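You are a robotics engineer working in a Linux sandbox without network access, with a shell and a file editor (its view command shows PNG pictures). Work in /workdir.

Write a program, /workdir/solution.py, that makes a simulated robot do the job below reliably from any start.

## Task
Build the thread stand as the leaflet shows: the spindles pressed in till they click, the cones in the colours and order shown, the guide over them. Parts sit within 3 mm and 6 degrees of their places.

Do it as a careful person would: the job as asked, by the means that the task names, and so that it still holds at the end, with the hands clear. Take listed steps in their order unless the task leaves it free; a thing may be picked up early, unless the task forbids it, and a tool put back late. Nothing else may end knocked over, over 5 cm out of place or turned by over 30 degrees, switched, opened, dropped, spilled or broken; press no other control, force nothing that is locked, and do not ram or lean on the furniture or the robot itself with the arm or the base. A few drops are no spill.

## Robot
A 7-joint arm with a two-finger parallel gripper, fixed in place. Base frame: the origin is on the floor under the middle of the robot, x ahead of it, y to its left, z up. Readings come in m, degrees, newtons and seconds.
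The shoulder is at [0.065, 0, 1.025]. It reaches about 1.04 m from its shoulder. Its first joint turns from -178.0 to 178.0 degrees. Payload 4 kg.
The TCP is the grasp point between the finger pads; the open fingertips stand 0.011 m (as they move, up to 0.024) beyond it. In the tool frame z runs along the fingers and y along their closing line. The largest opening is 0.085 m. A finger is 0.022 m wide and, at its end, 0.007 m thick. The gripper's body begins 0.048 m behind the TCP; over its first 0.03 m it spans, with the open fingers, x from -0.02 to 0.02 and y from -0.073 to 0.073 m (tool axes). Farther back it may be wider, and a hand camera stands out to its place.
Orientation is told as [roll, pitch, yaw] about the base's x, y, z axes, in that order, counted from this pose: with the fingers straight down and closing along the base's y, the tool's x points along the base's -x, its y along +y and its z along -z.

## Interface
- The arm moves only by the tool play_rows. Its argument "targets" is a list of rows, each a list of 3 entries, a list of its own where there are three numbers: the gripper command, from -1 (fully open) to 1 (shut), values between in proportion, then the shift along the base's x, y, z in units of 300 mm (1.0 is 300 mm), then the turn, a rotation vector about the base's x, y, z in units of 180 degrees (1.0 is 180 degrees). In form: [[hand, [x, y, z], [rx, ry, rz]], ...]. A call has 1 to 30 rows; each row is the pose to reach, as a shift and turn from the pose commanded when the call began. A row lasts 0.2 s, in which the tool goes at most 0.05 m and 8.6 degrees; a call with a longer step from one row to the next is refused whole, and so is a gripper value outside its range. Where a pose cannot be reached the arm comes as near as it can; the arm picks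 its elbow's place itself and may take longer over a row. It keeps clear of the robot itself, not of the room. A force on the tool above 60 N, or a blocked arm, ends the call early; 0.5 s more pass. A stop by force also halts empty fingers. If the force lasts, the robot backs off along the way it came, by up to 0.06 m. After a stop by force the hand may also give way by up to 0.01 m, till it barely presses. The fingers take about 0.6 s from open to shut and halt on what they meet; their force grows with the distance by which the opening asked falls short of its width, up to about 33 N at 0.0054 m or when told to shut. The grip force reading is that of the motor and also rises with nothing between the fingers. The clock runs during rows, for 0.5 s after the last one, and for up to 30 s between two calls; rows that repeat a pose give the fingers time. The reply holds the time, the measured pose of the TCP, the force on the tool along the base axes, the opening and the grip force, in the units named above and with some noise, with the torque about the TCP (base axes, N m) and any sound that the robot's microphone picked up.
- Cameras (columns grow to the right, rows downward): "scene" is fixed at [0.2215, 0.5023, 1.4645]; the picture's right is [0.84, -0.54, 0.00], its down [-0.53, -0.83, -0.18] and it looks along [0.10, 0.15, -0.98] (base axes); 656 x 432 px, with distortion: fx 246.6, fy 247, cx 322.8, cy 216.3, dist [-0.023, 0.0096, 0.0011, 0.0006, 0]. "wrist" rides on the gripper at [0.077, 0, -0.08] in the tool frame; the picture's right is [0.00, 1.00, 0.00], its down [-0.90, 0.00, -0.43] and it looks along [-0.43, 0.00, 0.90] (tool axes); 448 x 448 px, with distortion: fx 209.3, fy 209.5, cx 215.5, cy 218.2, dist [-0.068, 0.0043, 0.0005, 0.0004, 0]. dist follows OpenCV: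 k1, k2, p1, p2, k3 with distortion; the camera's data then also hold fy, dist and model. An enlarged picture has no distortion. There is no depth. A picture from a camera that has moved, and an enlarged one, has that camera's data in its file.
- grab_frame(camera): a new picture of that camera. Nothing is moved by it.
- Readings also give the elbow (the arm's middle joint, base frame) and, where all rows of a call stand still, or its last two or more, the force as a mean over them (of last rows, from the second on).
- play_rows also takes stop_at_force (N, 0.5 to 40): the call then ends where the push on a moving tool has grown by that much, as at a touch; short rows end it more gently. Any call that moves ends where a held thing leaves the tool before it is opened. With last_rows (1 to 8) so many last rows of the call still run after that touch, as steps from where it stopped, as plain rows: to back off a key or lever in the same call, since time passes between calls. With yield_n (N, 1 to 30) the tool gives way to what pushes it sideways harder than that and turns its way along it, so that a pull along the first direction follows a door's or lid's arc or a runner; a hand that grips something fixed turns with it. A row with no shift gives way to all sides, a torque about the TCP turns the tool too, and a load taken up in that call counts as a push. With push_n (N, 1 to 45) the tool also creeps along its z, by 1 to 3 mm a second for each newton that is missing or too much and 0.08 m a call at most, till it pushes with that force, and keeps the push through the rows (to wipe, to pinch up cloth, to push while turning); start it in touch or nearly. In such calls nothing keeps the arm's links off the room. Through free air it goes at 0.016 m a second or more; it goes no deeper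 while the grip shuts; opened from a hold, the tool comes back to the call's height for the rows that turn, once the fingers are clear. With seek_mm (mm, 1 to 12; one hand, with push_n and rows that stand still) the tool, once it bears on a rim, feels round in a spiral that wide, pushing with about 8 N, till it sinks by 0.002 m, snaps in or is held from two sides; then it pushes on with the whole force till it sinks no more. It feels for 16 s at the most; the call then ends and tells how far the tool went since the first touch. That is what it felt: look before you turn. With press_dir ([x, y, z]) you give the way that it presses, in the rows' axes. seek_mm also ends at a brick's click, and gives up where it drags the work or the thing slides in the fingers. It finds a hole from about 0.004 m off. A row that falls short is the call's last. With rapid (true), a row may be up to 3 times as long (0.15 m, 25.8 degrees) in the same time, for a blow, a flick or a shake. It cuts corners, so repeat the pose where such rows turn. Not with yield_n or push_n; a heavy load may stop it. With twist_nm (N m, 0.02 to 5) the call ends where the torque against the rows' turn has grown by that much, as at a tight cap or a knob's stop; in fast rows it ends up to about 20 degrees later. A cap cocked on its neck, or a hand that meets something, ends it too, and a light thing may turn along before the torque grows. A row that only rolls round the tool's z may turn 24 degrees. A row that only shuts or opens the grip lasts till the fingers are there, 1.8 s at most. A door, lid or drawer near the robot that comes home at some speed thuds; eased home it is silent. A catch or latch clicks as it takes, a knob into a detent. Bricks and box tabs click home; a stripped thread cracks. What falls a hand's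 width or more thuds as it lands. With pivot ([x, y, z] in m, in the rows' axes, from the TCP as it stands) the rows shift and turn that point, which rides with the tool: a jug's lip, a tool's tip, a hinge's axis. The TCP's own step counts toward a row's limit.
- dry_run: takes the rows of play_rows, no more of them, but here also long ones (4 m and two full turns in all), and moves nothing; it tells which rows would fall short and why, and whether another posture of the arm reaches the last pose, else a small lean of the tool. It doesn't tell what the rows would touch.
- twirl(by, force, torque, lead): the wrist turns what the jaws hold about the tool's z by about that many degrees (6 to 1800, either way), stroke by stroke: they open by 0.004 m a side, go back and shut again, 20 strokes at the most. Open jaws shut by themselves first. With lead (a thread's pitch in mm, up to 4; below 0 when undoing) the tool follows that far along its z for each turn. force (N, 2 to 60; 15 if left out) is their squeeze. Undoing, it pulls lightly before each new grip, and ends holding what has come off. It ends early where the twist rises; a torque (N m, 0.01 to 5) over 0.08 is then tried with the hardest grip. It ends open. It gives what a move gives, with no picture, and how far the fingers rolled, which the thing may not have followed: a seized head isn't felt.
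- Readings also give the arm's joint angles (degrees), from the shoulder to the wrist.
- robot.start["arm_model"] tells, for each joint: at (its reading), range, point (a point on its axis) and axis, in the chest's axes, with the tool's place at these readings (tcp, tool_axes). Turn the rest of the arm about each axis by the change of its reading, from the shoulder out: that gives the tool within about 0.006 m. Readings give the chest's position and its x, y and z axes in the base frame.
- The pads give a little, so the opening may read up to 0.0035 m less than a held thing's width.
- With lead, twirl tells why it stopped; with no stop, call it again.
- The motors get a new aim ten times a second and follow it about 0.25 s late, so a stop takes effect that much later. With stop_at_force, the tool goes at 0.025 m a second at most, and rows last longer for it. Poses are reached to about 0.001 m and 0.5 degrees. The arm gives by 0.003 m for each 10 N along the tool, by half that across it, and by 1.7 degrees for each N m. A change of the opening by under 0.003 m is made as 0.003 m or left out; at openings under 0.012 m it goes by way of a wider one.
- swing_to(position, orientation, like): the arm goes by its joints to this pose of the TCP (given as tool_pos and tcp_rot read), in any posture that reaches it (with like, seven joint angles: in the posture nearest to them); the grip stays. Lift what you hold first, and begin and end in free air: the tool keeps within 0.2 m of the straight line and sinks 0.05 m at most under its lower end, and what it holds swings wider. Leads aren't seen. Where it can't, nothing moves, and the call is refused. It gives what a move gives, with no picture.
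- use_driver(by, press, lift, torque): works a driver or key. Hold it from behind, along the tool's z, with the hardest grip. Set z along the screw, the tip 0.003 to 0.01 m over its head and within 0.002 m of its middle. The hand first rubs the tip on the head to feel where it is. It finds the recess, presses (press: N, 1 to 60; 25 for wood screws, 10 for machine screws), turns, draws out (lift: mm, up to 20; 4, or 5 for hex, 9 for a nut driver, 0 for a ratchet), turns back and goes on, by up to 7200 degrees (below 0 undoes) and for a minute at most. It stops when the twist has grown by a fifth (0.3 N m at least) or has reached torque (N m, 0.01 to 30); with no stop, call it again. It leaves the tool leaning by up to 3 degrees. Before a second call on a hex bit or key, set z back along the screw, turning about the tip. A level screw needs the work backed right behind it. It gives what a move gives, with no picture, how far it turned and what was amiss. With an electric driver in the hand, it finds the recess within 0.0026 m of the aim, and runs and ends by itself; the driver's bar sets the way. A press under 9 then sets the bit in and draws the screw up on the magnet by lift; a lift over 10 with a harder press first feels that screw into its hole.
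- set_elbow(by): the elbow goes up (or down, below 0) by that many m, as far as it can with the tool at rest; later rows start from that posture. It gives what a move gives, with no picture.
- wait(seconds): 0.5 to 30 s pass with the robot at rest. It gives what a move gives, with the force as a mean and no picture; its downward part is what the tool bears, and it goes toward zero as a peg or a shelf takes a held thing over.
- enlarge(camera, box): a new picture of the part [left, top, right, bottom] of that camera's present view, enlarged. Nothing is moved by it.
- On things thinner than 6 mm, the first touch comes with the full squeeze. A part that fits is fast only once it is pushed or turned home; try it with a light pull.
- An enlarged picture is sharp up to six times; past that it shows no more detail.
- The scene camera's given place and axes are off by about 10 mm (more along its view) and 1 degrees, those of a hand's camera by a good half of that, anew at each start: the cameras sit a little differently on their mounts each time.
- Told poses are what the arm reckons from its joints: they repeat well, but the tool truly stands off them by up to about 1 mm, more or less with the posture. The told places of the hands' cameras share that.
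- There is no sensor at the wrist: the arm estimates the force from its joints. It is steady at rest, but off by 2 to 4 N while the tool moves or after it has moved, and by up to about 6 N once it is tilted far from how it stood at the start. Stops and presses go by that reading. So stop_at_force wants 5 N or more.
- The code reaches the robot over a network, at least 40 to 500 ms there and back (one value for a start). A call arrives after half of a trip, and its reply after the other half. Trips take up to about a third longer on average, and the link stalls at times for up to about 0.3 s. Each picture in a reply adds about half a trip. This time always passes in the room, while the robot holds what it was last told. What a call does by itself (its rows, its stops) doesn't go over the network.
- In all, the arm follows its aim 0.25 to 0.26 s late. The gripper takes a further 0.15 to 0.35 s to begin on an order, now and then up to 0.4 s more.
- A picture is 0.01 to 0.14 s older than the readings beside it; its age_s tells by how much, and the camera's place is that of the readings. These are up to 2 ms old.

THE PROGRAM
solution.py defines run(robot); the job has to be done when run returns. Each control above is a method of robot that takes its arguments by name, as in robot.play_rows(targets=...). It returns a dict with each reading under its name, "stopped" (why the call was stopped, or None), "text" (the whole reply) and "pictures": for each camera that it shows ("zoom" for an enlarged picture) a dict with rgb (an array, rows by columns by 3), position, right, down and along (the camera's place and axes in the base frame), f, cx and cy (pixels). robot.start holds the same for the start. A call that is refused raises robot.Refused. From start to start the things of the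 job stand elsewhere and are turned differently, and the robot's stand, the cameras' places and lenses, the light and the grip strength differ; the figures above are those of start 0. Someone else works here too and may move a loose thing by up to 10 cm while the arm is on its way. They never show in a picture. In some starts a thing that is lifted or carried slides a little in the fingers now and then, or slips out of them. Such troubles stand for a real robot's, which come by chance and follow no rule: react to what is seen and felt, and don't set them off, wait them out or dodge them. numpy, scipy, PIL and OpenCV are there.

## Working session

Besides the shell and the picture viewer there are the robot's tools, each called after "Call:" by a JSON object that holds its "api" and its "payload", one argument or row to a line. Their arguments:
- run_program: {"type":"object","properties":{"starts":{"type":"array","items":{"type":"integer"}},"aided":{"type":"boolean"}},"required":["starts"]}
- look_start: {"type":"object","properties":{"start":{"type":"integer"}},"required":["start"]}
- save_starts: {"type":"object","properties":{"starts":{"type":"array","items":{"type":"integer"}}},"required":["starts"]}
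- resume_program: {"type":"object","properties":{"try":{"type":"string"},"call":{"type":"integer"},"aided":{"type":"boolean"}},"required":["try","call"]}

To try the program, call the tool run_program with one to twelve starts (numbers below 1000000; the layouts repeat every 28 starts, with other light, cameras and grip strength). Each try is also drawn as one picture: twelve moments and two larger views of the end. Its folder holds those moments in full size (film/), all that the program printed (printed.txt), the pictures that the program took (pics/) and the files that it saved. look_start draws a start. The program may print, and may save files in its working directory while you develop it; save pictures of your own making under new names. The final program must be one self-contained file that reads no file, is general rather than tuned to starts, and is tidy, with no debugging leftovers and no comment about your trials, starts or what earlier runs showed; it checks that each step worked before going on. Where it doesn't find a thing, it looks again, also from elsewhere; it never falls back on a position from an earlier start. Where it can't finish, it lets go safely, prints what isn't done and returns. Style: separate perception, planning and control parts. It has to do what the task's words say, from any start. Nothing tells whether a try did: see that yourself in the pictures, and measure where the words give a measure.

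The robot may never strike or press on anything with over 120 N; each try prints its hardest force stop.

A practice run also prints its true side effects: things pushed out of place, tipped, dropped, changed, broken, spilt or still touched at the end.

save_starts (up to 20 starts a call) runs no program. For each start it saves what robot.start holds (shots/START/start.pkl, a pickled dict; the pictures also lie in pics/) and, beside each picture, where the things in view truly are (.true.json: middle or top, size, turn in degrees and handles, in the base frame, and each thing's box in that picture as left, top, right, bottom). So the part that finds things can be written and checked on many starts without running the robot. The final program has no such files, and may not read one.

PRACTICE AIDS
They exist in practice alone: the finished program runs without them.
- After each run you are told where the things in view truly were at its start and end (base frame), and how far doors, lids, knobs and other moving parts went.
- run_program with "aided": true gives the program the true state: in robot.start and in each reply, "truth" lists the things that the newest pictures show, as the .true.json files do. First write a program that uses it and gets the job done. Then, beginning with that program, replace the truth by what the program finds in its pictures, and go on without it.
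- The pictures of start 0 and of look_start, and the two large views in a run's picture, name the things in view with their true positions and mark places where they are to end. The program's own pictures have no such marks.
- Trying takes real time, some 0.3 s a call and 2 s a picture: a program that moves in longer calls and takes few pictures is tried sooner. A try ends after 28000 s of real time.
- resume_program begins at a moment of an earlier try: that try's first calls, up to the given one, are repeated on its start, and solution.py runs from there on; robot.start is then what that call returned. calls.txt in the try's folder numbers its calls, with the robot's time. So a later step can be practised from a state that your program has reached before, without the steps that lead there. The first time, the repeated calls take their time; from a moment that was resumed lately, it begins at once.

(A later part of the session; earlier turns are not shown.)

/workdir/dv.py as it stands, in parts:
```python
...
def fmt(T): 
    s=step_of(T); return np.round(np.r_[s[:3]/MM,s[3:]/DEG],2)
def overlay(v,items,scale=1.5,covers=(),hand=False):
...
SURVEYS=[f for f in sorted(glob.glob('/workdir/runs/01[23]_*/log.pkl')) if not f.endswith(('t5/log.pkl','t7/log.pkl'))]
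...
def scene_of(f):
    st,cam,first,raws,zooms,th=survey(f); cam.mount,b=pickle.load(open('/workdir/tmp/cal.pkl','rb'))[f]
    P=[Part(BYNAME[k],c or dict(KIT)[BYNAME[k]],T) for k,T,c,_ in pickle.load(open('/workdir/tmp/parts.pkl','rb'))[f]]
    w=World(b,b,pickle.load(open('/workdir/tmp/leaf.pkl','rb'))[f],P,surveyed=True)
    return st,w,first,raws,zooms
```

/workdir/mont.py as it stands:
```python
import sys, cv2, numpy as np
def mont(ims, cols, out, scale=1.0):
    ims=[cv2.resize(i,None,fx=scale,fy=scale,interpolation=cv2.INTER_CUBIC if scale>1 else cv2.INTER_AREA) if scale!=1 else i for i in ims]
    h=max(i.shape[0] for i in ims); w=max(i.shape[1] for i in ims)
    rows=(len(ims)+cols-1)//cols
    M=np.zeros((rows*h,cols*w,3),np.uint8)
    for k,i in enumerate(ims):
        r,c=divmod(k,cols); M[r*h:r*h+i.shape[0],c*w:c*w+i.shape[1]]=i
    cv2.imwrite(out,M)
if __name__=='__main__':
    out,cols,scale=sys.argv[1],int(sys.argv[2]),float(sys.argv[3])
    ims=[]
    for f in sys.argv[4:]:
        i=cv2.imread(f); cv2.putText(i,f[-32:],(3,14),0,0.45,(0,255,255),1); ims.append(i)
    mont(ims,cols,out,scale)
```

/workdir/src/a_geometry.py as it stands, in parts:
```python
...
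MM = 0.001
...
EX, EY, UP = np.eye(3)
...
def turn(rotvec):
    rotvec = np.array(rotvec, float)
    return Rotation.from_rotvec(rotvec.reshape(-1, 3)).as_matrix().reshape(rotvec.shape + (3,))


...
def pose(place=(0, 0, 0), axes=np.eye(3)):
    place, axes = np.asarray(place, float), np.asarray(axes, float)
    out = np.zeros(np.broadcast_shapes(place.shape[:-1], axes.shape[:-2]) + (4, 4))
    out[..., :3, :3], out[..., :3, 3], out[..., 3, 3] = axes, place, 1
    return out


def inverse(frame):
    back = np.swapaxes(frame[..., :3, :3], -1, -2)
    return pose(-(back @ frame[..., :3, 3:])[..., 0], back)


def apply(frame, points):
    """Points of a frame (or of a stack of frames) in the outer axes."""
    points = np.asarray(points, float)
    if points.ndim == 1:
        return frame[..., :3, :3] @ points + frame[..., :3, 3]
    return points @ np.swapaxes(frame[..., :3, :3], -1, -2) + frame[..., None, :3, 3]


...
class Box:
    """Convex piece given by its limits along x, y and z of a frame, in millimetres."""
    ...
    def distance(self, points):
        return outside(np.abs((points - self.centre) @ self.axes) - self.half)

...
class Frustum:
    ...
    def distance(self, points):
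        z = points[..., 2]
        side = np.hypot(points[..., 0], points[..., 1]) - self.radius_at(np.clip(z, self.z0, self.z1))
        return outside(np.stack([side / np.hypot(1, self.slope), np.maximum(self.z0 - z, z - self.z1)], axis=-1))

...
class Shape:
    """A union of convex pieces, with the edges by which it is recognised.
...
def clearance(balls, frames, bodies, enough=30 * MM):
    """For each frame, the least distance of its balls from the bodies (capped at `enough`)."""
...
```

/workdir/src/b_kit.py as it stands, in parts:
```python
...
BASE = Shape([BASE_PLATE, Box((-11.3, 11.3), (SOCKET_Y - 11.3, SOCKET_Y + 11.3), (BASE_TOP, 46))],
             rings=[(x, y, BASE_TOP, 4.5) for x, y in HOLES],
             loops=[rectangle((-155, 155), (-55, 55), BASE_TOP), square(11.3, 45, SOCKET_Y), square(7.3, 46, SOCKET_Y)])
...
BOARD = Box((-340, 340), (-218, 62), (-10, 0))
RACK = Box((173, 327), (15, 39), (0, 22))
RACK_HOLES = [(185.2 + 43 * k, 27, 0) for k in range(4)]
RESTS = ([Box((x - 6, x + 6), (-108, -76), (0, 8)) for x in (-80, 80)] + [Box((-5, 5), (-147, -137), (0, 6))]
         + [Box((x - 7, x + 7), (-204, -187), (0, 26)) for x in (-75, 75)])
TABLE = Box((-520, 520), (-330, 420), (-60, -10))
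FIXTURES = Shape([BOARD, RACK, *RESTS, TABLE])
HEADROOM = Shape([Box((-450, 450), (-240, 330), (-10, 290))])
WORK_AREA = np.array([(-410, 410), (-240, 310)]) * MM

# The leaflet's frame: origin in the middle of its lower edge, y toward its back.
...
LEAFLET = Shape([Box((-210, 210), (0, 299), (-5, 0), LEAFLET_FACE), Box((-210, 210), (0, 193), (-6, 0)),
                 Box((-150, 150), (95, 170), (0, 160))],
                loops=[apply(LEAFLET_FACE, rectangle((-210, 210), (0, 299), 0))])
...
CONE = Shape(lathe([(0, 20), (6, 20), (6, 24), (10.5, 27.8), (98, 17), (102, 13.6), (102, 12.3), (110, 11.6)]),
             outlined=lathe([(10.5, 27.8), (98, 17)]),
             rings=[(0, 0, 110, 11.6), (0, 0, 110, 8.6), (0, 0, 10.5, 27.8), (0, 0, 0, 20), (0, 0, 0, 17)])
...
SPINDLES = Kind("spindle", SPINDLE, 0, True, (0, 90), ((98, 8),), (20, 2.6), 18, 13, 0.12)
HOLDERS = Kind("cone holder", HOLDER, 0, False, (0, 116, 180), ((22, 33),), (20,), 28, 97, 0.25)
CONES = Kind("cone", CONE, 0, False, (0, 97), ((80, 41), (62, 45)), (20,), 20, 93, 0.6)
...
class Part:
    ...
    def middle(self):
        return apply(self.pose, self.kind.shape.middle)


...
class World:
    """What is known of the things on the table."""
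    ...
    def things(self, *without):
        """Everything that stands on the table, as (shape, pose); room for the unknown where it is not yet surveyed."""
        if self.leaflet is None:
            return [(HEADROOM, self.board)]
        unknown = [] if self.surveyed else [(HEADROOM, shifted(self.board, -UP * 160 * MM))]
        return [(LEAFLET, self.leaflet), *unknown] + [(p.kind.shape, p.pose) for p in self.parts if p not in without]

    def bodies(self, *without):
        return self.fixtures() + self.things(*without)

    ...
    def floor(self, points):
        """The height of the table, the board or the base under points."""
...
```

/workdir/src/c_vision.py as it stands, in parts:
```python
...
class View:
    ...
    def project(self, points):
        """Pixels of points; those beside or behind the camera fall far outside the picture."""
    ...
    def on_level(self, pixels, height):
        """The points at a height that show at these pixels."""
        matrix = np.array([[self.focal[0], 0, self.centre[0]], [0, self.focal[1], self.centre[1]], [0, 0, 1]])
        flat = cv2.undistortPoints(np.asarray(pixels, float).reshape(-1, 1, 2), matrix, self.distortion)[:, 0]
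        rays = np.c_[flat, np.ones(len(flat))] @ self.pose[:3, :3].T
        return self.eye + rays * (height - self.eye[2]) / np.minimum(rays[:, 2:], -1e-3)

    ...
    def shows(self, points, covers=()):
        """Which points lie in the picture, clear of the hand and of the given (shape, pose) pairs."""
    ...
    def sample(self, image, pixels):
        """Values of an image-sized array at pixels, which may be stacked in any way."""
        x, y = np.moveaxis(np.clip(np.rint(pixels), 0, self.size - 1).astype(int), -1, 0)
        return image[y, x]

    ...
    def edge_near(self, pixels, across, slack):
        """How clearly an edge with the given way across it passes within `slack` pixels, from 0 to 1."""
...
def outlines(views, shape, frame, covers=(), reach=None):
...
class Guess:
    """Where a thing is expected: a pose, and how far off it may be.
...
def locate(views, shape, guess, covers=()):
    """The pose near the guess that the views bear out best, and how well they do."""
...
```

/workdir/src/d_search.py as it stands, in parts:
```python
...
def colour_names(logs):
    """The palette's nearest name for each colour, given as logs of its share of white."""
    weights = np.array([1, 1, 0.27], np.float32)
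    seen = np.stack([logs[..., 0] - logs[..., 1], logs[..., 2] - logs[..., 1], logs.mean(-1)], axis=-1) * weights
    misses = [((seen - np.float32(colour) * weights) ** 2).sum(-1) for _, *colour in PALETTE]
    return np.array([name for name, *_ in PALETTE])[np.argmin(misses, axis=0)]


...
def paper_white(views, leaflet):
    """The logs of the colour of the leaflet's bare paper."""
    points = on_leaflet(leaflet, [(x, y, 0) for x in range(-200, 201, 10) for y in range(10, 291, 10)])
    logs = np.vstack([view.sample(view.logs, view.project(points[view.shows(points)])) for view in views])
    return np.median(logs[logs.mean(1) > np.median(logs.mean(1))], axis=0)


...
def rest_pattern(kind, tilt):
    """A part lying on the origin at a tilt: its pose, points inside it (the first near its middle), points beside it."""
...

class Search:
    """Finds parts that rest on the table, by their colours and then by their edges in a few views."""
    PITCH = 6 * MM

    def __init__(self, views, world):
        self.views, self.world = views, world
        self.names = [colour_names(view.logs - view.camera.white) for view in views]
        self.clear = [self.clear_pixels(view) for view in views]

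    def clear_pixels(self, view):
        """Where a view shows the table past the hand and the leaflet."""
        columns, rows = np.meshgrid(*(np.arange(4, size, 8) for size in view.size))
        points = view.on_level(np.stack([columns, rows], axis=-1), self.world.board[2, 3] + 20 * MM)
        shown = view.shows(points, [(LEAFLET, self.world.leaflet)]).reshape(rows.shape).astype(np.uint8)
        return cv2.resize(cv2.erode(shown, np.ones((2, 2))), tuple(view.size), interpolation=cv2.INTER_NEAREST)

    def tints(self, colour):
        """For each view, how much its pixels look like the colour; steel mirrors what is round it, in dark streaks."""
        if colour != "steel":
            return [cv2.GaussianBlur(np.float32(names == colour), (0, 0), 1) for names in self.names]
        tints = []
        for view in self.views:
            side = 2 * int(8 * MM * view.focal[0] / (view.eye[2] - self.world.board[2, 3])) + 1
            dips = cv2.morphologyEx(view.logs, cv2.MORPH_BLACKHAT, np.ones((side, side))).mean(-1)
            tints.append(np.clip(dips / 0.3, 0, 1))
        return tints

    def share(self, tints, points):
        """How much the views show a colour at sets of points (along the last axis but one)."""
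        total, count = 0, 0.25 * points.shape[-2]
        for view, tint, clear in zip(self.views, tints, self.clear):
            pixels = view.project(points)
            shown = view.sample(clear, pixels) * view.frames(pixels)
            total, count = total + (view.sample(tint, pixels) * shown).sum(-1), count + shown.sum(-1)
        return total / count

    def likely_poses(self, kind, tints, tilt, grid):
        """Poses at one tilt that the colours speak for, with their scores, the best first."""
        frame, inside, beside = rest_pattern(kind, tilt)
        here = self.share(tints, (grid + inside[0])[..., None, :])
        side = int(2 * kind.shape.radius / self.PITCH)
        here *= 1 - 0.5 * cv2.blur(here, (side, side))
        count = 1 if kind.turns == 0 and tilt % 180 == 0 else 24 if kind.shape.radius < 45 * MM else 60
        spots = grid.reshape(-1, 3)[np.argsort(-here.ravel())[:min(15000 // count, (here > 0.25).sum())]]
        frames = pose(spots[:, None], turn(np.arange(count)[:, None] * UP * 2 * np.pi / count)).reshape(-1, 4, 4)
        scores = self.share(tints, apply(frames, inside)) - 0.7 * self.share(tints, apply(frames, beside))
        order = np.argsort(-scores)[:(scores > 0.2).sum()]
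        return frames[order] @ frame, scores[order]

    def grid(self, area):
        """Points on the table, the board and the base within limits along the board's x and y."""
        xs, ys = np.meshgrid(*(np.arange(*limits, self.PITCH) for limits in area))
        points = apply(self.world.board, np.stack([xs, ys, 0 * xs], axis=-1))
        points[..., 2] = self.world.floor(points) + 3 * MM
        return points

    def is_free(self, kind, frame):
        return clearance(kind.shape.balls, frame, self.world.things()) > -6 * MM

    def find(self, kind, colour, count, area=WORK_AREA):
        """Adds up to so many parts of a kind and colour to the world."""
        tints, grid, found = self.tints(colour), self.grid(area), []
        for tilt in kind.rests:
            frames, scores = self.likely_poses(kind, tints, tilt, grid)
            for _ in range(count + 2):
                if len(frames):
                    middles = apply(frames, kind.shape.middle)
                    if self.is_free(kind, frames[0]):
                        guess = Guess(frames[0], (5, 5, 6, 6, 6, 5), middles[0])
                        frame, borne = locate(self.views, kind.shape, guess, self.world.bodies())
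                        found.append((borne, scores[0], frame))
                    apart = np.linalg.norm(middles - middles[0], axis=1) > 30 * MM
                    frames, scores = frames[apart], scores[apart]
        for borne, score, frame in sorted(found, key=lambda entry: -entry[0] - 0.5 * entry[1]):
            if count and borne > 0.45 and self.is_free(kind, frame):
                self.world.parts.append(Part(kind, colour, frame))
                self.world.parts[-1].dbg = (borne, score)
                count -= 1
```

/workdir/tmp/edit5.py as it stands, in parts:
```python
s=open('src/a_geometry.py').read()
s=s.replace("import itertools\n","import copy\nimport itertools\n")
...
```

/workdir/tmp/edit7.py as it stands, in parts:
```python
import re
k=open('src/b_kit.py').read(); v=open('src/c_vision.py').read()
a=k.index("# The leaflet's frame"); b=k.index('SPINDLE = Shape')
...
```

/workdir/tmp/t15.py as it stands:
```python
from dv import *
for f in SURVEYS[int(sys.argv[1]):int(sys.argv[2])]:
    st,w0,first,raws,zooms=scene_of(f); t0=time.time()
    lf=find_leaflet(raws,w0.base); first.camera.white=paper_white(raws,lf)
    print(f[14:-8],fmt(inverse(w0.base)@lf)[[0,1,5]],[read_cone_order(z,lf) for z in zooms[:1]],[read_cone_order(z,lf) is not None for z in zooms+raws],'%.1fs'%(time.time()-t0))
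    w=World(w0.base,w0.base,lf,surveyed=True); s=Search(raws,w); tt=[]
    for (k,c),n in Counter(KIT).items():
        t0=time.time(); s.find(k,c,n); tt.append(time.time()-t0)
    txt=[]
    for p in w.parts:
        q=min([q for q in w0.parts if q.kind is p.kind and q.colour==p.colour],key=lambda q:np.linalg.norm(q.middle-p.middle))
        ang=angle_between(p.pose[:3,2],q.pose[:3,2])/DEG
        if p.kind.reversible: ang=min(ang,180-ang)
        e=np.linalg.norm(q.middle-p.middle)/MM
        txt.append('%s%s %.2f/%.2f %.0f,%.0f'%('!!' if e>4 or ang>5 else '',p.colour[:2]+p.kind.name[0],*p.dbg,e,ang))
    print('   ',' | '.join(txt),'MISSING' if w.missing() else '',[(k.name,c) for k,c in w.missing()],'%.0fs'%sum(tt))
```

View /workdir/tmp/m1.png

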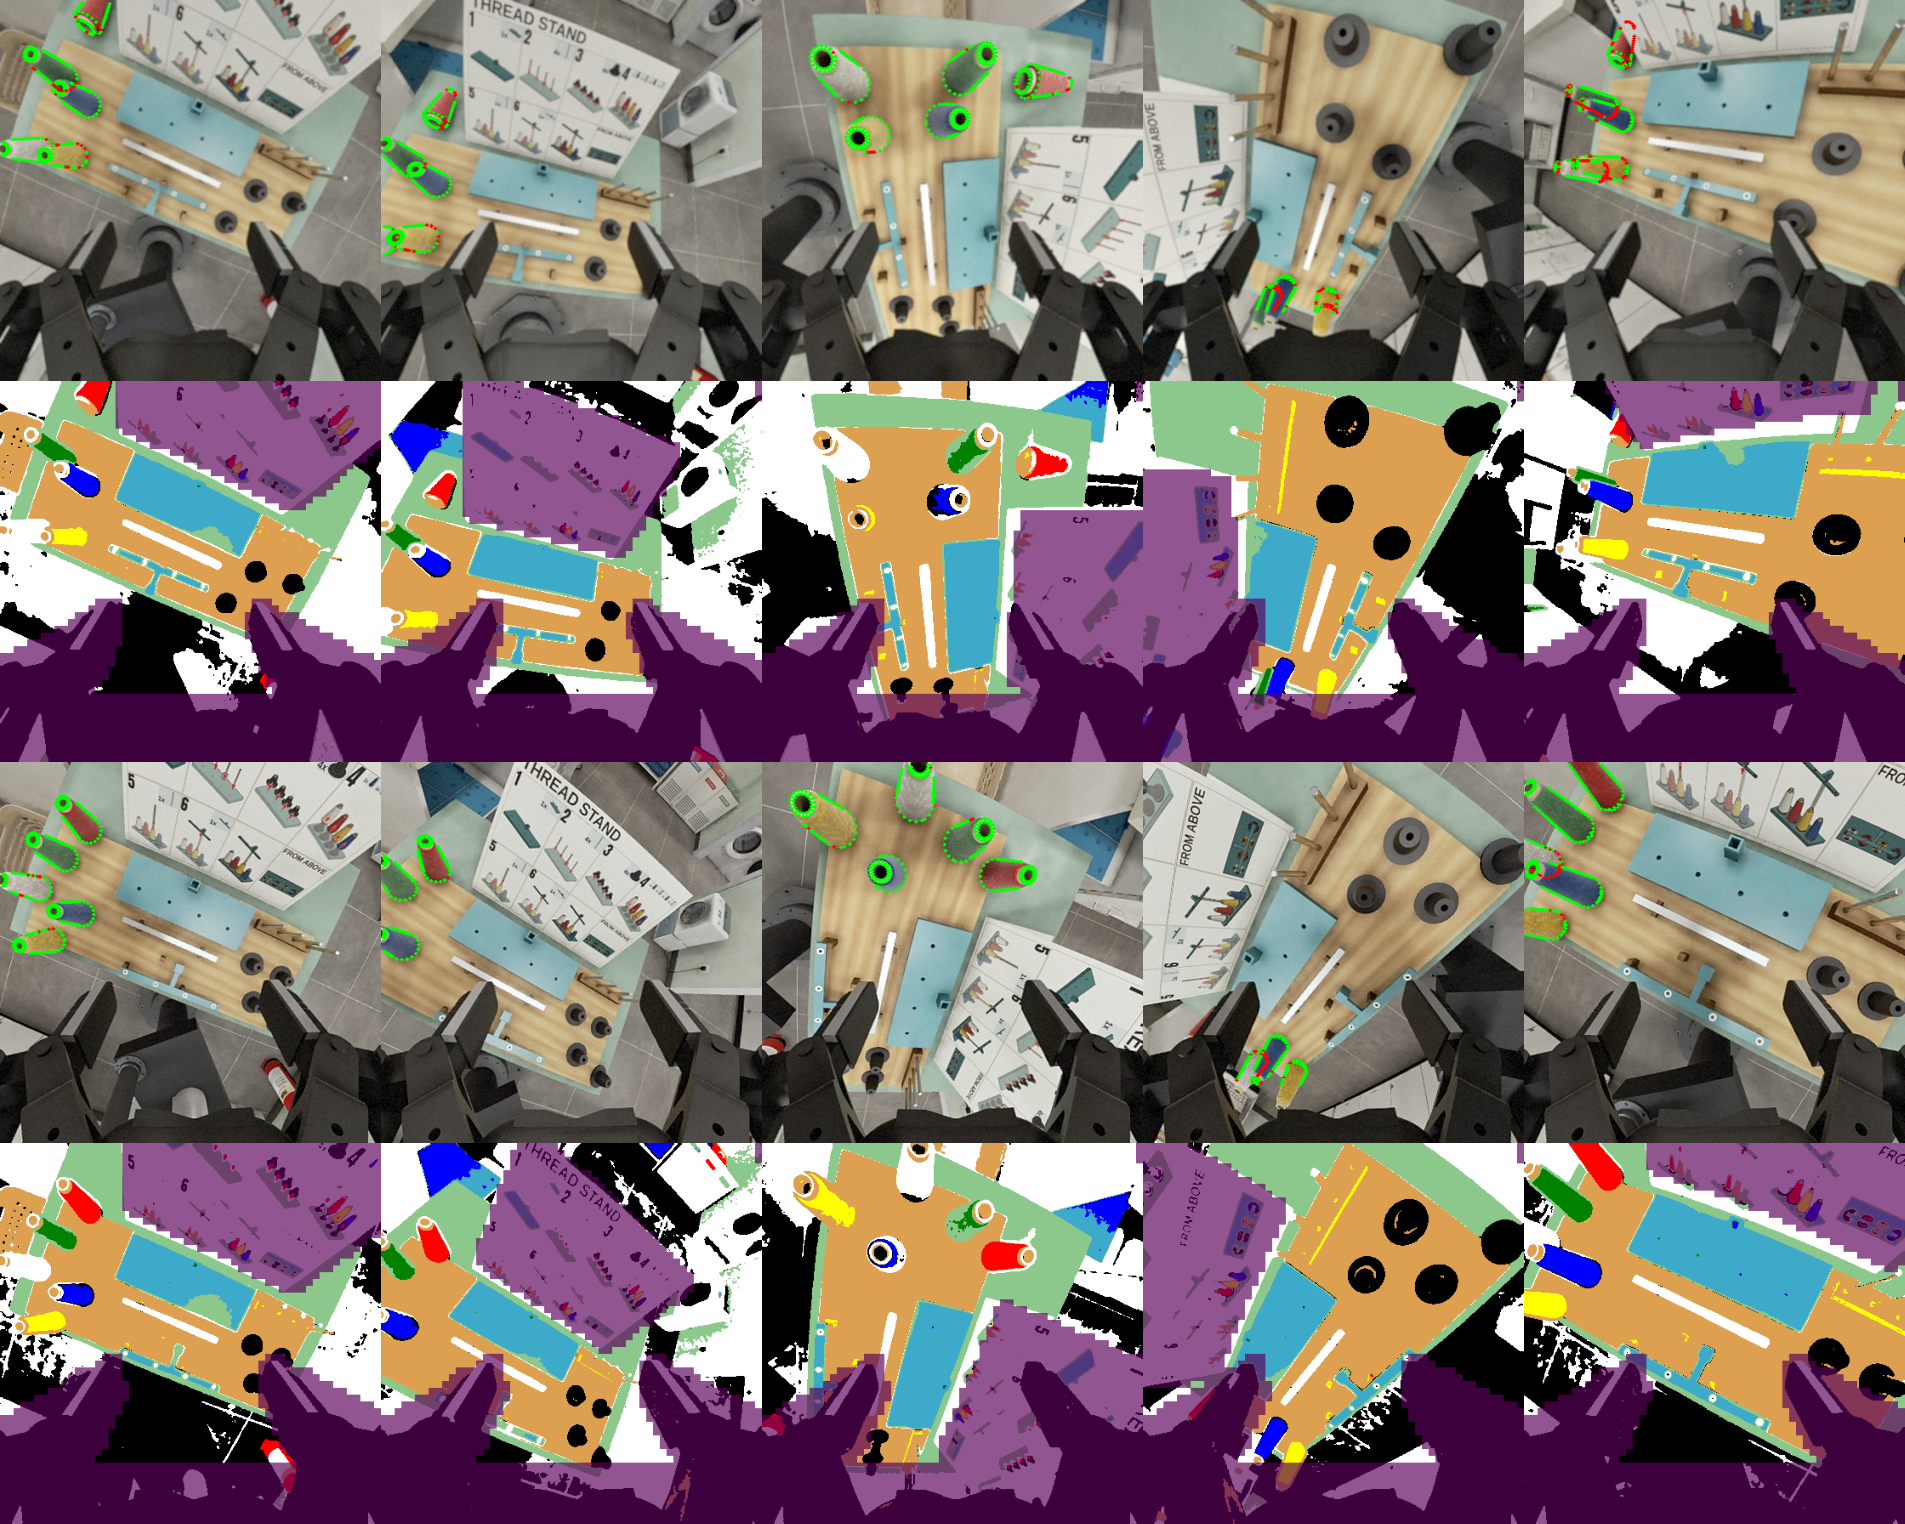

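```bash
cd /workdir && cat > tmp/t17.py <<'E'
from dv import *
ims=[]
for f in [SURVEYS[i] for i in (0,2,3,7,9,13)]:
    st,w,first,raws,zooms=scene_of(f)
    u,v=np.meshgrid(np.arange(-450,450,1.5),np.arange(400,-300,-1.5))
    P=apply(w.base,np.stack([u,v,0*u-10],-1).reshape(-1,3)*MM); acc=[]
    for V in raws+zooms[:1]:
        ok=V.shows(P,[(LEAFLET,w.leaflet)]); c=V.sample(V.rgb,V.project(P)).copy(); c[~ok]=np.nan; acc.append(c)
    im=np.nan_to_num(np.nanmedian(acc,0)).reshape(*u.shape,3).astype(np.uint8)[...,::-1].copy()
    for x in (-400,400): cv2.line(im,(int((x+450)/1.5),0),(int((x+450)/1.5),500),(0,0,255))
    for y in (-250,300): cv2.line(im,(0,int((400-y)/1.5)),(600,int((400-y)/1.5)),(0,0,255))
    ims.append(im)
mont(ims,3,'tmp/m1.png')
E
./py tmp/t17.py 2>/dev/null
```

```text
(no output)
```

View /workdir/tmp/m1.png

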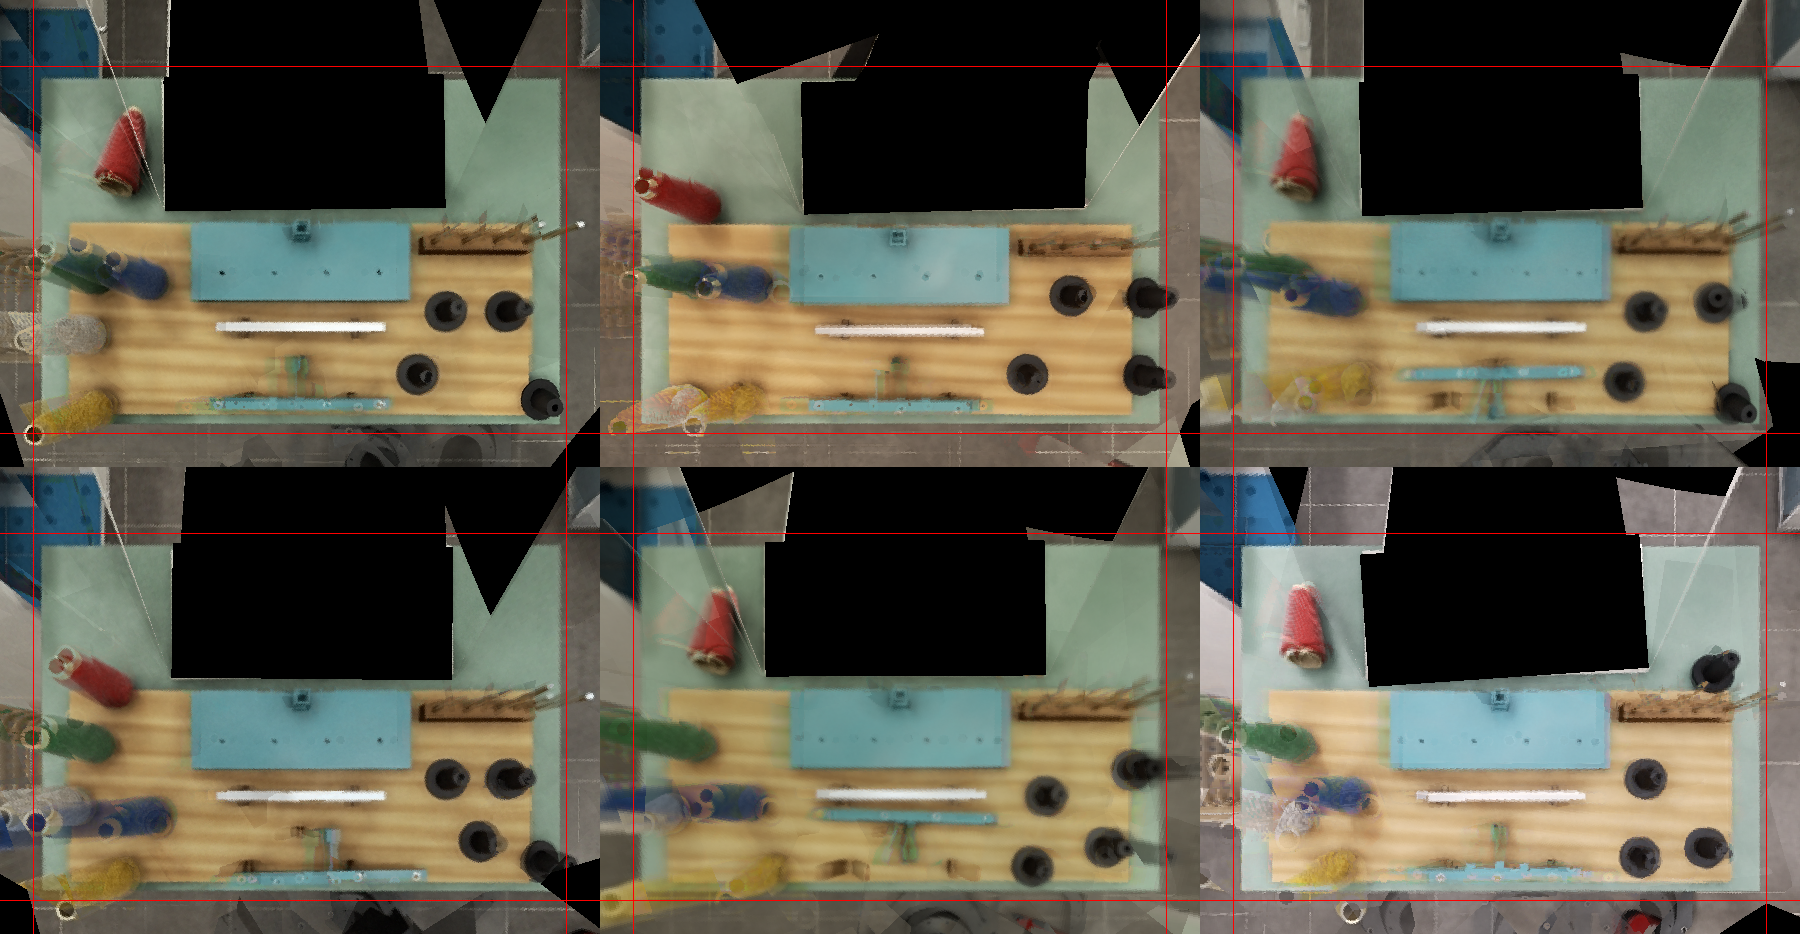

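```bash
cd /workdir && cat > tmp/edit8.py <<'E'
import re
k=open('src/b_kit.py').read(); d=open('src/d_search.py').read()
k=k.replace('''TABLE = Box((-520, 520), (-330, 420), (-60, -10))
FIXTURES = Shape([BOARD, RACK, *RESTS, TABLE])
''','''TABLE = Box((-390, 390), (-235, 282), (-40, -10))
FIXTURES = Shape([BOARD, RACK, *RESTS, Box((-520, 520), (-330, 420), (-60, -10))])
''').replace('WORK_AREA = np.array([(-410, 410), (-240, 310)]) * MM\n','')
k=k.replace('(0, 116, 180), ((22','(0, 14, 116, 180), ((22')
d=d[:d.index('class Search')]+'''class Search:
    """Finds parts that rest on the table, by their colours and then by their edges in a few views."""
    PITCH = 6 * MM

    def __init__(self, views, world):
        self.views, self.world = views, world
        self.names = [colour_names(view.logs - view.camera.white) for view in views]
        xs, ys = np.meshgrid(*(np.arange(low, high, self.PITCH) for low, high in TABLE.corners[[0, -1], :2].T))
        self.grid = apply(world.board, np.stack([xs, ys, 0 * xs], axis=-1))
        self.grid[..., 2] = world.floor(self.grid) + 3 * MM

    def telling_pixels(self, view, colour):
        """Where a view shows the table, and nothing that is known and could be taken for a part of this colour."""
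        columns, rows = np.meshgrid(*(np.arange(3, size, 6) for size in view.size))
        points = view.on_level(np.stack([columns, rows], axis=-1), self.world.board[2, 3] + 2 * MM)
        shown = view.shows(points, self.world.things() + [(BASE, self.world.base)] * (colour == "teal"))
        if colour in ("white", "black", "steel"):
            shown &= TABLE.distance(apply(inverse(self.world.board), points - UP * 20 * MM)) < 0
        shown = cv2.erode(shown.reshape(rows.shape).astype(np.uint8), np.ones((2, 2)))
        return cv2.resize(shown, tuple(view.size), interpolation=cv2.INTER_NEAREST)

    def tints(self, colour):
        """For each view, how much its pixels look like the colour, and which of them count."""
        return [(cv2.GaussianBlur(np.float32(names == colour.replace("steel", "white")), (0, 0), 1),
                 self.telling_pixels(view, colour)) for view, names in zip(self.views, self.names)]

    def share(self, tints, points):
        """How much the views show a colour at sets of points (along the last axis but one)."""
        total, count = 0, 0.25 * points.shape[-2]
        for view, (tint, telling) in zip(self.views, tints):
            pixels = view.project(points)
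            shown = view.sample(telling, pixels) * view.frames(pixels)
            total, count = total + (view.sample(tint, pixels) * shown).sum(-1), count + shown.sum(-1)
        return total / count

    def likely_poses(self, kind, tints, tilt):
        """Poses at one tilt, apart from each other, that the colours speak for, with their scores, the best first."""
        frame, inside, beside = rest_pattern(kind, tilt)
        here = self.share(tints, (self.grid + inside[0])[..., None, :]).ravel()
        count = 60 if kind.turns else 1 if tilt % 180 == 0 else 8 if tilt < 45 else 36
        spots = self.grid.reshape(-1, 3)[np.argsort(-here)[:min(12000 // count, (here > 0.2).sum())]]
        frames = pose(spots[:, None], turn(np.arange(count)[:, None] * UP * 2 * np.pi / count)).reshape(-1, 4, 4)
        scores = self.share(tints, apply(frames, inside)) - 0.6 * self.share(tints, apply(frames, beside))
        frames, scores = frames[scores > 0.15] @ frame, scores[scores > 0.15]
        ends = apply(frames, kind.shape.middle + np.outer([-1, 1], UP * kind.shape.middle[2]))
        while scores.max(initial=0) > 0:
            best = scores.argmax()
            yield scores[best], frames[best]
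            scores = scores * (np.linalg.norm(ends - ends[best], axis=-1).max(1) > 28 * MM)

    def edge_score(self, shape, frame):
        seen = outlines(self.views, shape, frame, [(LEAFLET, self.world.leaflet)])
        near = [line.view.edge_near(line.pixels, line.across, 3 * MM / line.pixel_size) for line in seen]
        return np.concatenate(near).mean() if near else 0

    def is_free(self, kind, frame):
        return clearance(kind.shape.balls, frame, self.world.things()) > -6 * MM

    def guesses(self, kind, colour, count):
        """Where to look closer for so many parts of a kind and colour, each with its colour score."""
        if kind is SPINDLES:
            for hole in RACK_HOLES:
                frame = self.world.board @ pose(np.array(hole) * MM)
                yield 1.0, Guess(frame, (1, 1, 1, 1, 1, 0.1), frame)
        tints = self.tints(colour)
        likely = [(score + self.edge_score(kind.shape, frame) + 0.1 * (tilt == kind.rests[0]), score, frame)
                  for tilt in kind.rests
                  for score, frame in itertools.islice(self.likely_poses(kind, tints, tilt), 4 + 2 * count)]
        for _, score, frame in sorted(likely, key=lambda entry: -entry[0])[:2 + 3 * count]:
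            yield score, Guess(frame, (5, 5, 6, 6, 6, 5), apply(frame, kind.shape.middle))

    def find(self, kind, colour, count):
        """Adds up to so many parts of a kind and colour to the world."""
        found = [(score, *locate(self.views, kind.shape, guess, self.world.bodies()))
                 for score, guess in self.guesses(kind, colour, count) if self.is_free(kind, guess.frame)]
        for score, frame, borne in sorted(found, key=lambda entry: -0.3 * entry[0] - entry[2]):
            if count and borne > 0.45 and self.is_free(kind, frame):
                self.world.parts.append(Part(kind, colour, frame))
                self.world.parts[-1].dbg = (borne, score)
                count -= 1
'''
open('src/b_kit.py','w').write(k); open('src/d_search.py','w').write(d)
E
python3 tmp/edit8.py; sed -i "s/^    print(f\[14:-8\],fmt.*/    print(f[14:-8],end='')/; s/p.colour\[:2\]+p.kind.name\[0\]/p.colour[:3]+p.kind.name[0]/" tmp/t15.py; ./py tmp/t15.py 0 7 > tmp/o1 & ./py tmp/t15.py 7 14 > tmp/o2; wait; cat tmp/o1 tmp/o2
```

```text
012_start0    whic 0.78/0.74 0,0 | redc 0.69/0.77 2,2 | yelc 0.85/0.65 0,0 | grec 0.79/0.50 0,0 | bluc 0.92/0.74 0,0 | blac 0.88/0.89 0,0 | blac 0.88/0.81 0,0 | blac 0.84/0.91 0,0 | blac 0.82/0.92 0,0 | teag 0.73/0.67 0,0 | whim 0.90/0.90 1,1 | stes 0.69/1.00 0,0 | stes 0.67/1.00 0,0 | stes 0.63/1.00 0,0 | stes 0.59/1.00 1,0  [] 17s
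012_start18    whic 0.63/0.66 2,0 | redc 0.90/0.67 1,1 | yelc 0.78/0.55 0,0 | grec 0.79/0.49 1,1 | bluc 0.90/0.62 0,0 | blac 0.90/0.85 1,0 | blac 0.88/0.83 0,0 | blac 0.83/0.93 0,0 | blac 0.83/0.91 1,0 | teag 0.67/0.71 0,0 | whim 0.89/0.91 0,0 | stes 0.71/1.00 0,0 | stes 0.65/1.00 0,0 | stes 0.64/1.00 0,0 | stes 0.59/1.00 0,0  [] 17s
012_start22    whic 0.69/0.69 0,0 | redc 0.86/0.76 0,1 | yelc 0.82/0.77 0,0 | grec 0.70/0.34 4,2 | bluc 0.90/0.67 0,0 | blac 0.84/0.84 0,0 | blac 0.84/0.84 0,0 | blac 0.83/0.82 0,0 | blac 0.83/0.81 0,0 | teag 0.77/0.64 0,0 | whim 0.86/0.92 0,0 | !!stes 0.78/0.66 371,86 | stes 0.66/1.00 0,0 | stes 0.62/1.00 0,0 | stes 0.60/1.00 0,0  [] 17s
012_start6    whic 0.61/0.62 1,1 | redc 0.70/0.74 2,1 | yelc 0.70/0.60 1,1 | grec 0.67/0.37 1,1 | bluc 0.86/0.70 3,1 | blac 0.90/0.80 0,1 | blac 0.83/0.82 2,0 | blac 0.78/0.92 2,1 | blac 0.78/0.89 0,1 | teag 0.68/0.67 0,0 | whim 0.88/0.90 1,0 | stes 0.69/1.00 1,1 | !!stes 0.72/0.56 421,1 | stes 0.58/1.00 1,0 | stes 0.55/1.00 1,0  [] 17s
013_start1    whic 0.66/0.64 1,0 | redc 0.86/0.71 0,0 | yelc 0.76/0.54 3,2 | grec 0.84/0.54 1,0 | bluc 0.90/0.63 0,0 | blac 0.91/0.84 1,0 | blac 0.89/0.84 0,0 | blac 0.83/0.93 0,0 | blac 0.83/0.91 0,0 | teag 0.71/0.67 0,0 | whim 0.90/0.91 0,0 | stes 0.67/1.00 1,0 | stes 0.64/1.00 1,0 | stes 0.63/1.00 1,0 | stes 0.59/1.00 1,0  [] 18s
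013_start10    whic 0.77/0.83 1,0 | redc 0.87/0.73 1,1 | yelc 0.72/0.58 1,1 | grec 0.87/0.55 0,0 | bluc 0.88/0.52 0,0 | blac 0.91/0.79 0,0 | blac 0.91/0.80 1,1 | blac 0.80/0.87 1,1 | blac 0.80/0.83 0,0 | teag 0.70/0.52 0,0 | whim 0.86/0.91 0,0 | stes 0.73/1.00 0,0 | stes 0.67/1.00 0,0 | stes 0.65/1.00 0,0 | stes 0.60/1.00 0,0  [] 17s
013_start11    whic 0.68/0.66 1,0 | redc 0.86/0.70 1,1 | yelc 0.77/0.53 0,0 | grec 0.83/0.57 1,0 | bluc 0.90/0.58 1,0 | blac 0.91/0.79 2,0 | blac 0.90/0.81 1,0 | blac 0.81/0.91 0,1 | blac 0.81/0.91 1,0 | teag 0.70/0.59 0,0 | whim 0.88/0.91 0,0 | !!stes 0.95/0.55 432,1 | !!stes 0.76/0.66 421,1 | stes 0.60/1.00 0,0 | stes 0.60/1.00 1,0  [] 17s
013_start14    whic 0.55/0.66 1,0 | redc 0.92/0.68 1,0 | yelc 0.83/0.64 0,0 | grec 0.90/0.56 0,0 | bluc 0.89/0.63 0,0 | blac 0.89/0.84 0,0 | blac 0.86/0.87 1,0 | blac 0.86/0.80 0,0 | blac 0.83/0.88 0,0 | teag 0.74/0.52 0,1 | whim 0.89/0.92 0,0 | stes 0.71/1.00 1,0 | stes 0.65/1.00 0,0 | stes 0.58/1.00 1,0 | stes 0.55/1.00 0,0  [] 17s
013_start2    whic 0.77/0.72 0,0 | redc 0.86/0.69 1,1 | yelc 0.76/0.57 0,0 | grec 0.89/0.57 1,1 | bluc 0.88/0.60 1,0 | blac 0.89/0.85 2,1 | blac 0.88/0.85 1,0 | blac 0.88/0.83 1,0 | blac 0.89/0.79 1,0 | teag 0.73/0.56 0,1 | whim 0.87/0.88 1,1 | !!stes 0.94/0.41 431,1 | stes 0.65/1.00 1,0 | stes 0.62/1.00 1,0 | stes 0.62/1.00 0,0  [] 18s
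013_start27    redc 0.74/0.65 1,0 | yelc 0.77/0.65 1,1 | grec 0.78/0.57 0,0 | bluc 0.86/0.55 1,1 | blac 0.84/0.81 1,0 | blac 0.84/0.79 1,0 | blac 0.81/0.75 4,0 | blac 0.81/0.70 3,1 | teag 0.68/0.62 0,0 | whim 0.88/0.89 0,0 | stes 0.62/1.00 0,0 | stes 0.57/1.00 0,0 | stes 0.54/1.00 0,0 | stes 0.53/1.00 0,0 MISSING [('cone', 'white')] 18s
013_start3    whic 0.72/0.71 4,1 | !!redc 0.80/0.70 7,1 | yelc 0.81/0.49 0,1 | grec 0.85/0.45 1,0 | bluc 0.88/0.58 1,0 | blac 0.87/0.89 2,0 | blac 0.83/0.88 1,1 | blac 0.81/0.88 1,0 | blac 0.81/0.87 2,0 | teag 0.72/0.63 0,1 | whim 0.90/0.92 0,0 | stes 0.75/1.00 0,0 | stes 0.69/1.00 1,0 | stes 0.63/1.00 0,0 | stes 0.57/1.00 0,0  [] 17s
013_start4    whic 0.77/0.75 0,0 | redc 0.85/0.71 1,0 | yelc 0.64/0.52 0,0 | grec 0.86/0.58 1,0 | bluc 0.91/0.67 0,0 | blac 0.82/0.84 0,0 | blac 0.82/0.83 0,0 | blac 0.80/0.87 0,0 | blac 0.80/0.86 0,0 | teag 0.71/0.60 0,0 | whim 0.88/0.91 0,0 | stes 0.65/1.00 0,0 | stes 0.61/1.00 1,0 | stes 0.60/1.00 2,0 | stes 0.58/1.00 1,0  [] 18s
013_start8    whic 0.62/0.62 3,0 | redc 0.87/0.68 1,0 | yelc 0.70/0.54 0,0 | grec 0.81/0.57 1,0 | bluc 0.91/0.56 1,0 | blac 0.86/0.90 2,1 | blac 0.86/0.84 2,1 | blac 0.86/0.76 1,1 | blac 0.77/0.86 1,0 | teag 0.72/0.61 0,1 | whim 0.89/0.91 1,1 | !!stes 0.98/0.15 425,0 | stes 0.66/1.00 2,0 | stes 0.60/1.00 1,0 | stes 0.55/1.00 0,0  [] 17s
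013_start9    whic 0.70/0.70 1,1 | redc 0.76/0.74 1,1 | yelc 0.77/0.44 1,1 | grec 0.88/0.53 1,1 | bluc 0.88/0.65 0,0 | blac 0.83/0.92 0,0 | blac 0.83/0.91 0,0 | blac 0.81/0.88 0,0 | blac 0.79/0.91 0,0 | teag 0.70/0.58 0,0 | whim 0.85/0.86 0,0 | stes 0.66/1.00 0,0 | !!stes 0.76/0.63 257,80 | stes 0.60/1.00 0,0 | stes 0.60/1.00 0,0  [] 17s
```

```bash
cd /workdir && cat > tmp/t18.py <<'E'
from dv import *
f=SURVEYS[9]
st,w0,first,raws,zooms=scene_of(f); first.camera.white=paper_white(raws,w0.leaflet)
w=World(w0.base,w0.base,w0.leaflet,surveyed=True); s=Search(raws,w)
q=[q for q in w0.parts if q.kind is CONES and q.colour=='white'][0]; print(fmt(inverse(w.base)@q.pose))
for score,g in s.guesses(CONES,'white',1):
    T,b=locate(raws,CONE,g,w.bodies()); print(round(score,2),fmt(inverse(w.base)@g.frame),fmt(inverse(w.base)@T),round(b,2))
mont([overlay(v,[(CONE,q.pose)],1.3) for v in raws],3,'tmp/m1.png')
E
./py tmp/t18.py
```

```text
[-338.15 -116.35    1.16   -0.15    0.09   12.05]
0.57 [ 21.18 -91.35   2.99   0.01   0.01  45.05] [ 20.48 -86.45  -2.11   2.16  -1.08  45.03] 0.24
0.61 [-185.84  250.88   21.91   96.94   -4.19   -3.72] [-178.71  248.97   18.04   94.95   -5.25   -5.21] 0.48
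0.53 [ 57.18 -91.35   2.99   0.01   0.01  45.05] [ 56.54 -87.01   5.97  -0.01  -5.67  45.03] 0.25
0.55 [-20.82 -91.35   3.     0.01   0.01  45.05] [-21.23 -84.83   0.56   7.36   8.63  44.61] 0.23
0.6 [-350.82 -127.35   -6.96    0.01    0.01   45.05] [-340.1  -117.21   -0.45   -0.11   -1.27   41.29] 0.5
```

View /workdir/tmp/m1.png

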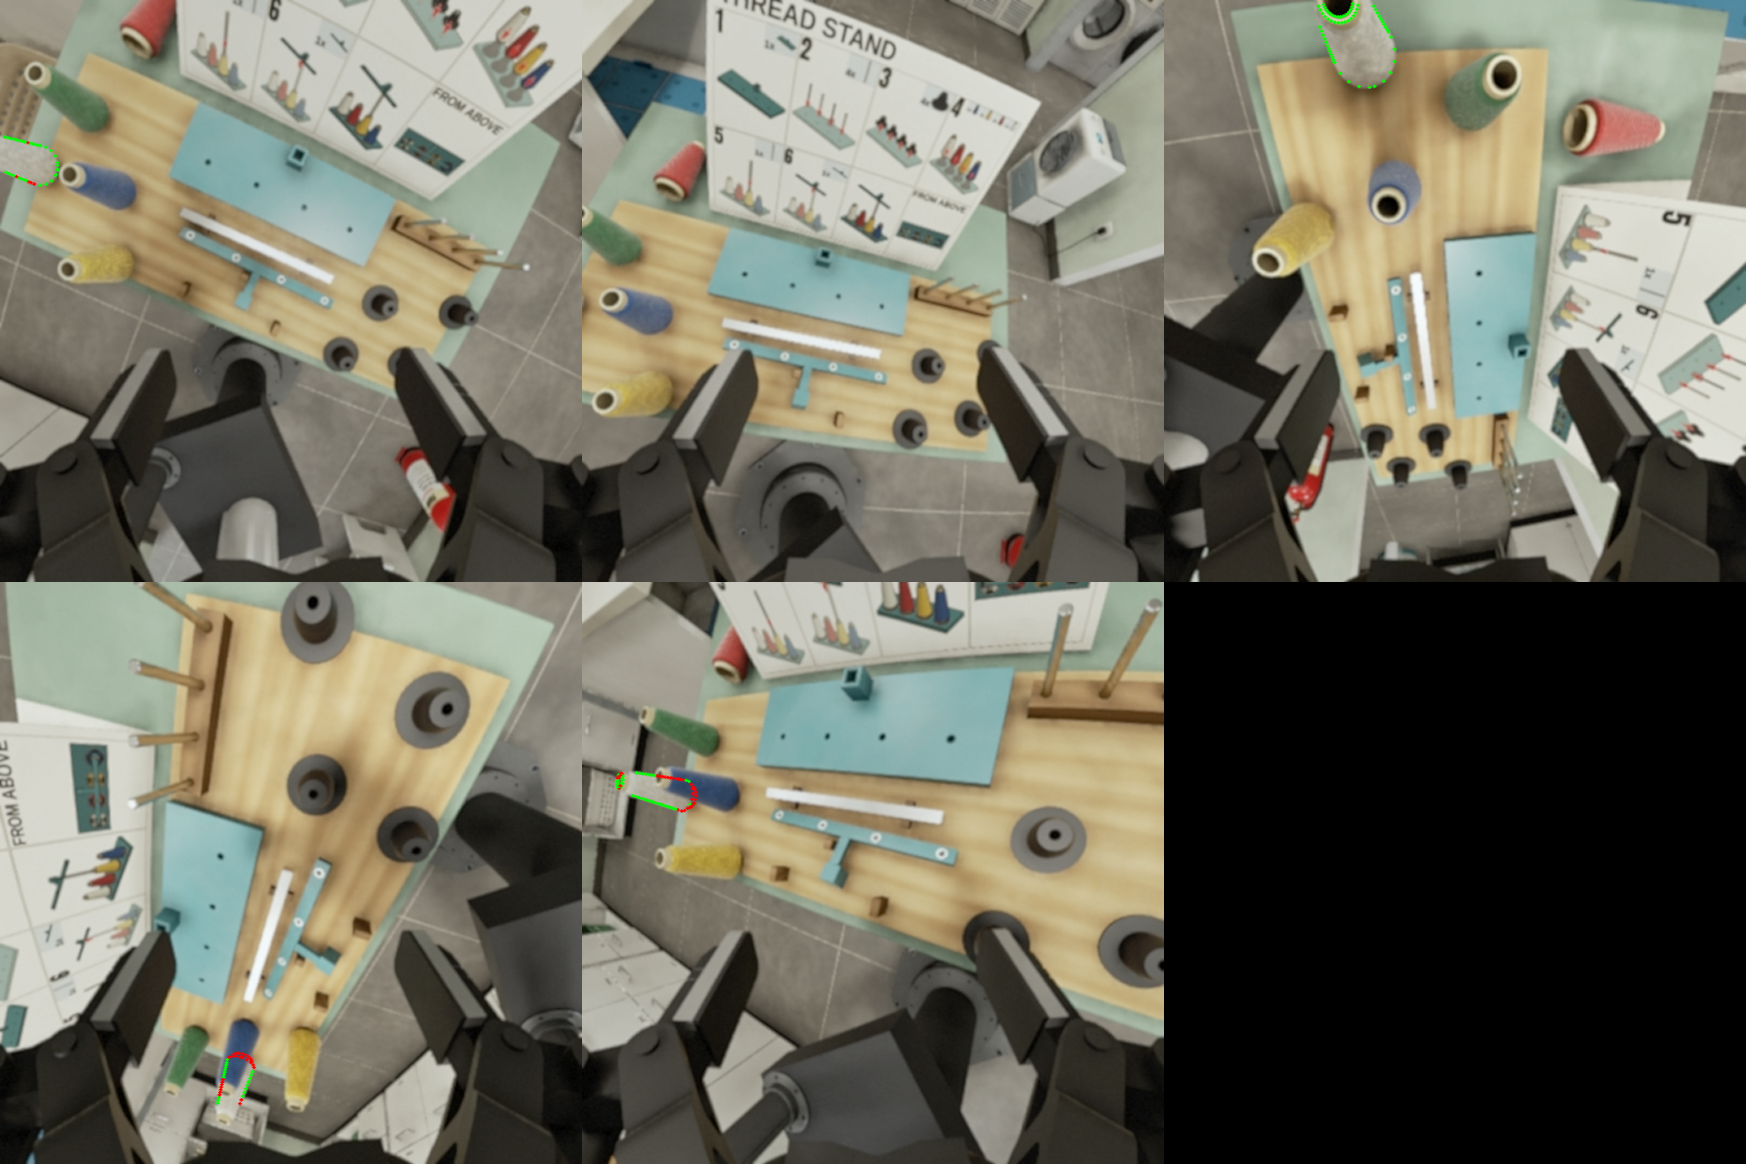

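```bash
cd /workdir && cat > tmp/t19.py <<'E'
import pickle,numpy as np
for r in ('009_start0','010_start0','011_start0'):
    L=pickle.load(open(f'runs/{r}/log.pkl','rb'))
    n=0
    for i,e in enumerate(L):
        t=e.get('text','') or ''
        if 'stopped' in t or 'snap' in t or 'heard' in t:
            print(r,i,e.get('tag'),[l for l in t.split('\n') if not l.startswith(('chest','joint','elbow','tcp_rot','wrist_torque'))]); n+=1
            if n>7: break
print(L[3].keys())
E
./py tmp/t19.py; grep -h -i -E "snap|press|force" runs/009_start0/printed.txt runs/010_start0/printed.txt | head -40
```

```text
dict_keys(['tag', 'pic', 'p', 'R', 'truth', 'q', 'width'])
```

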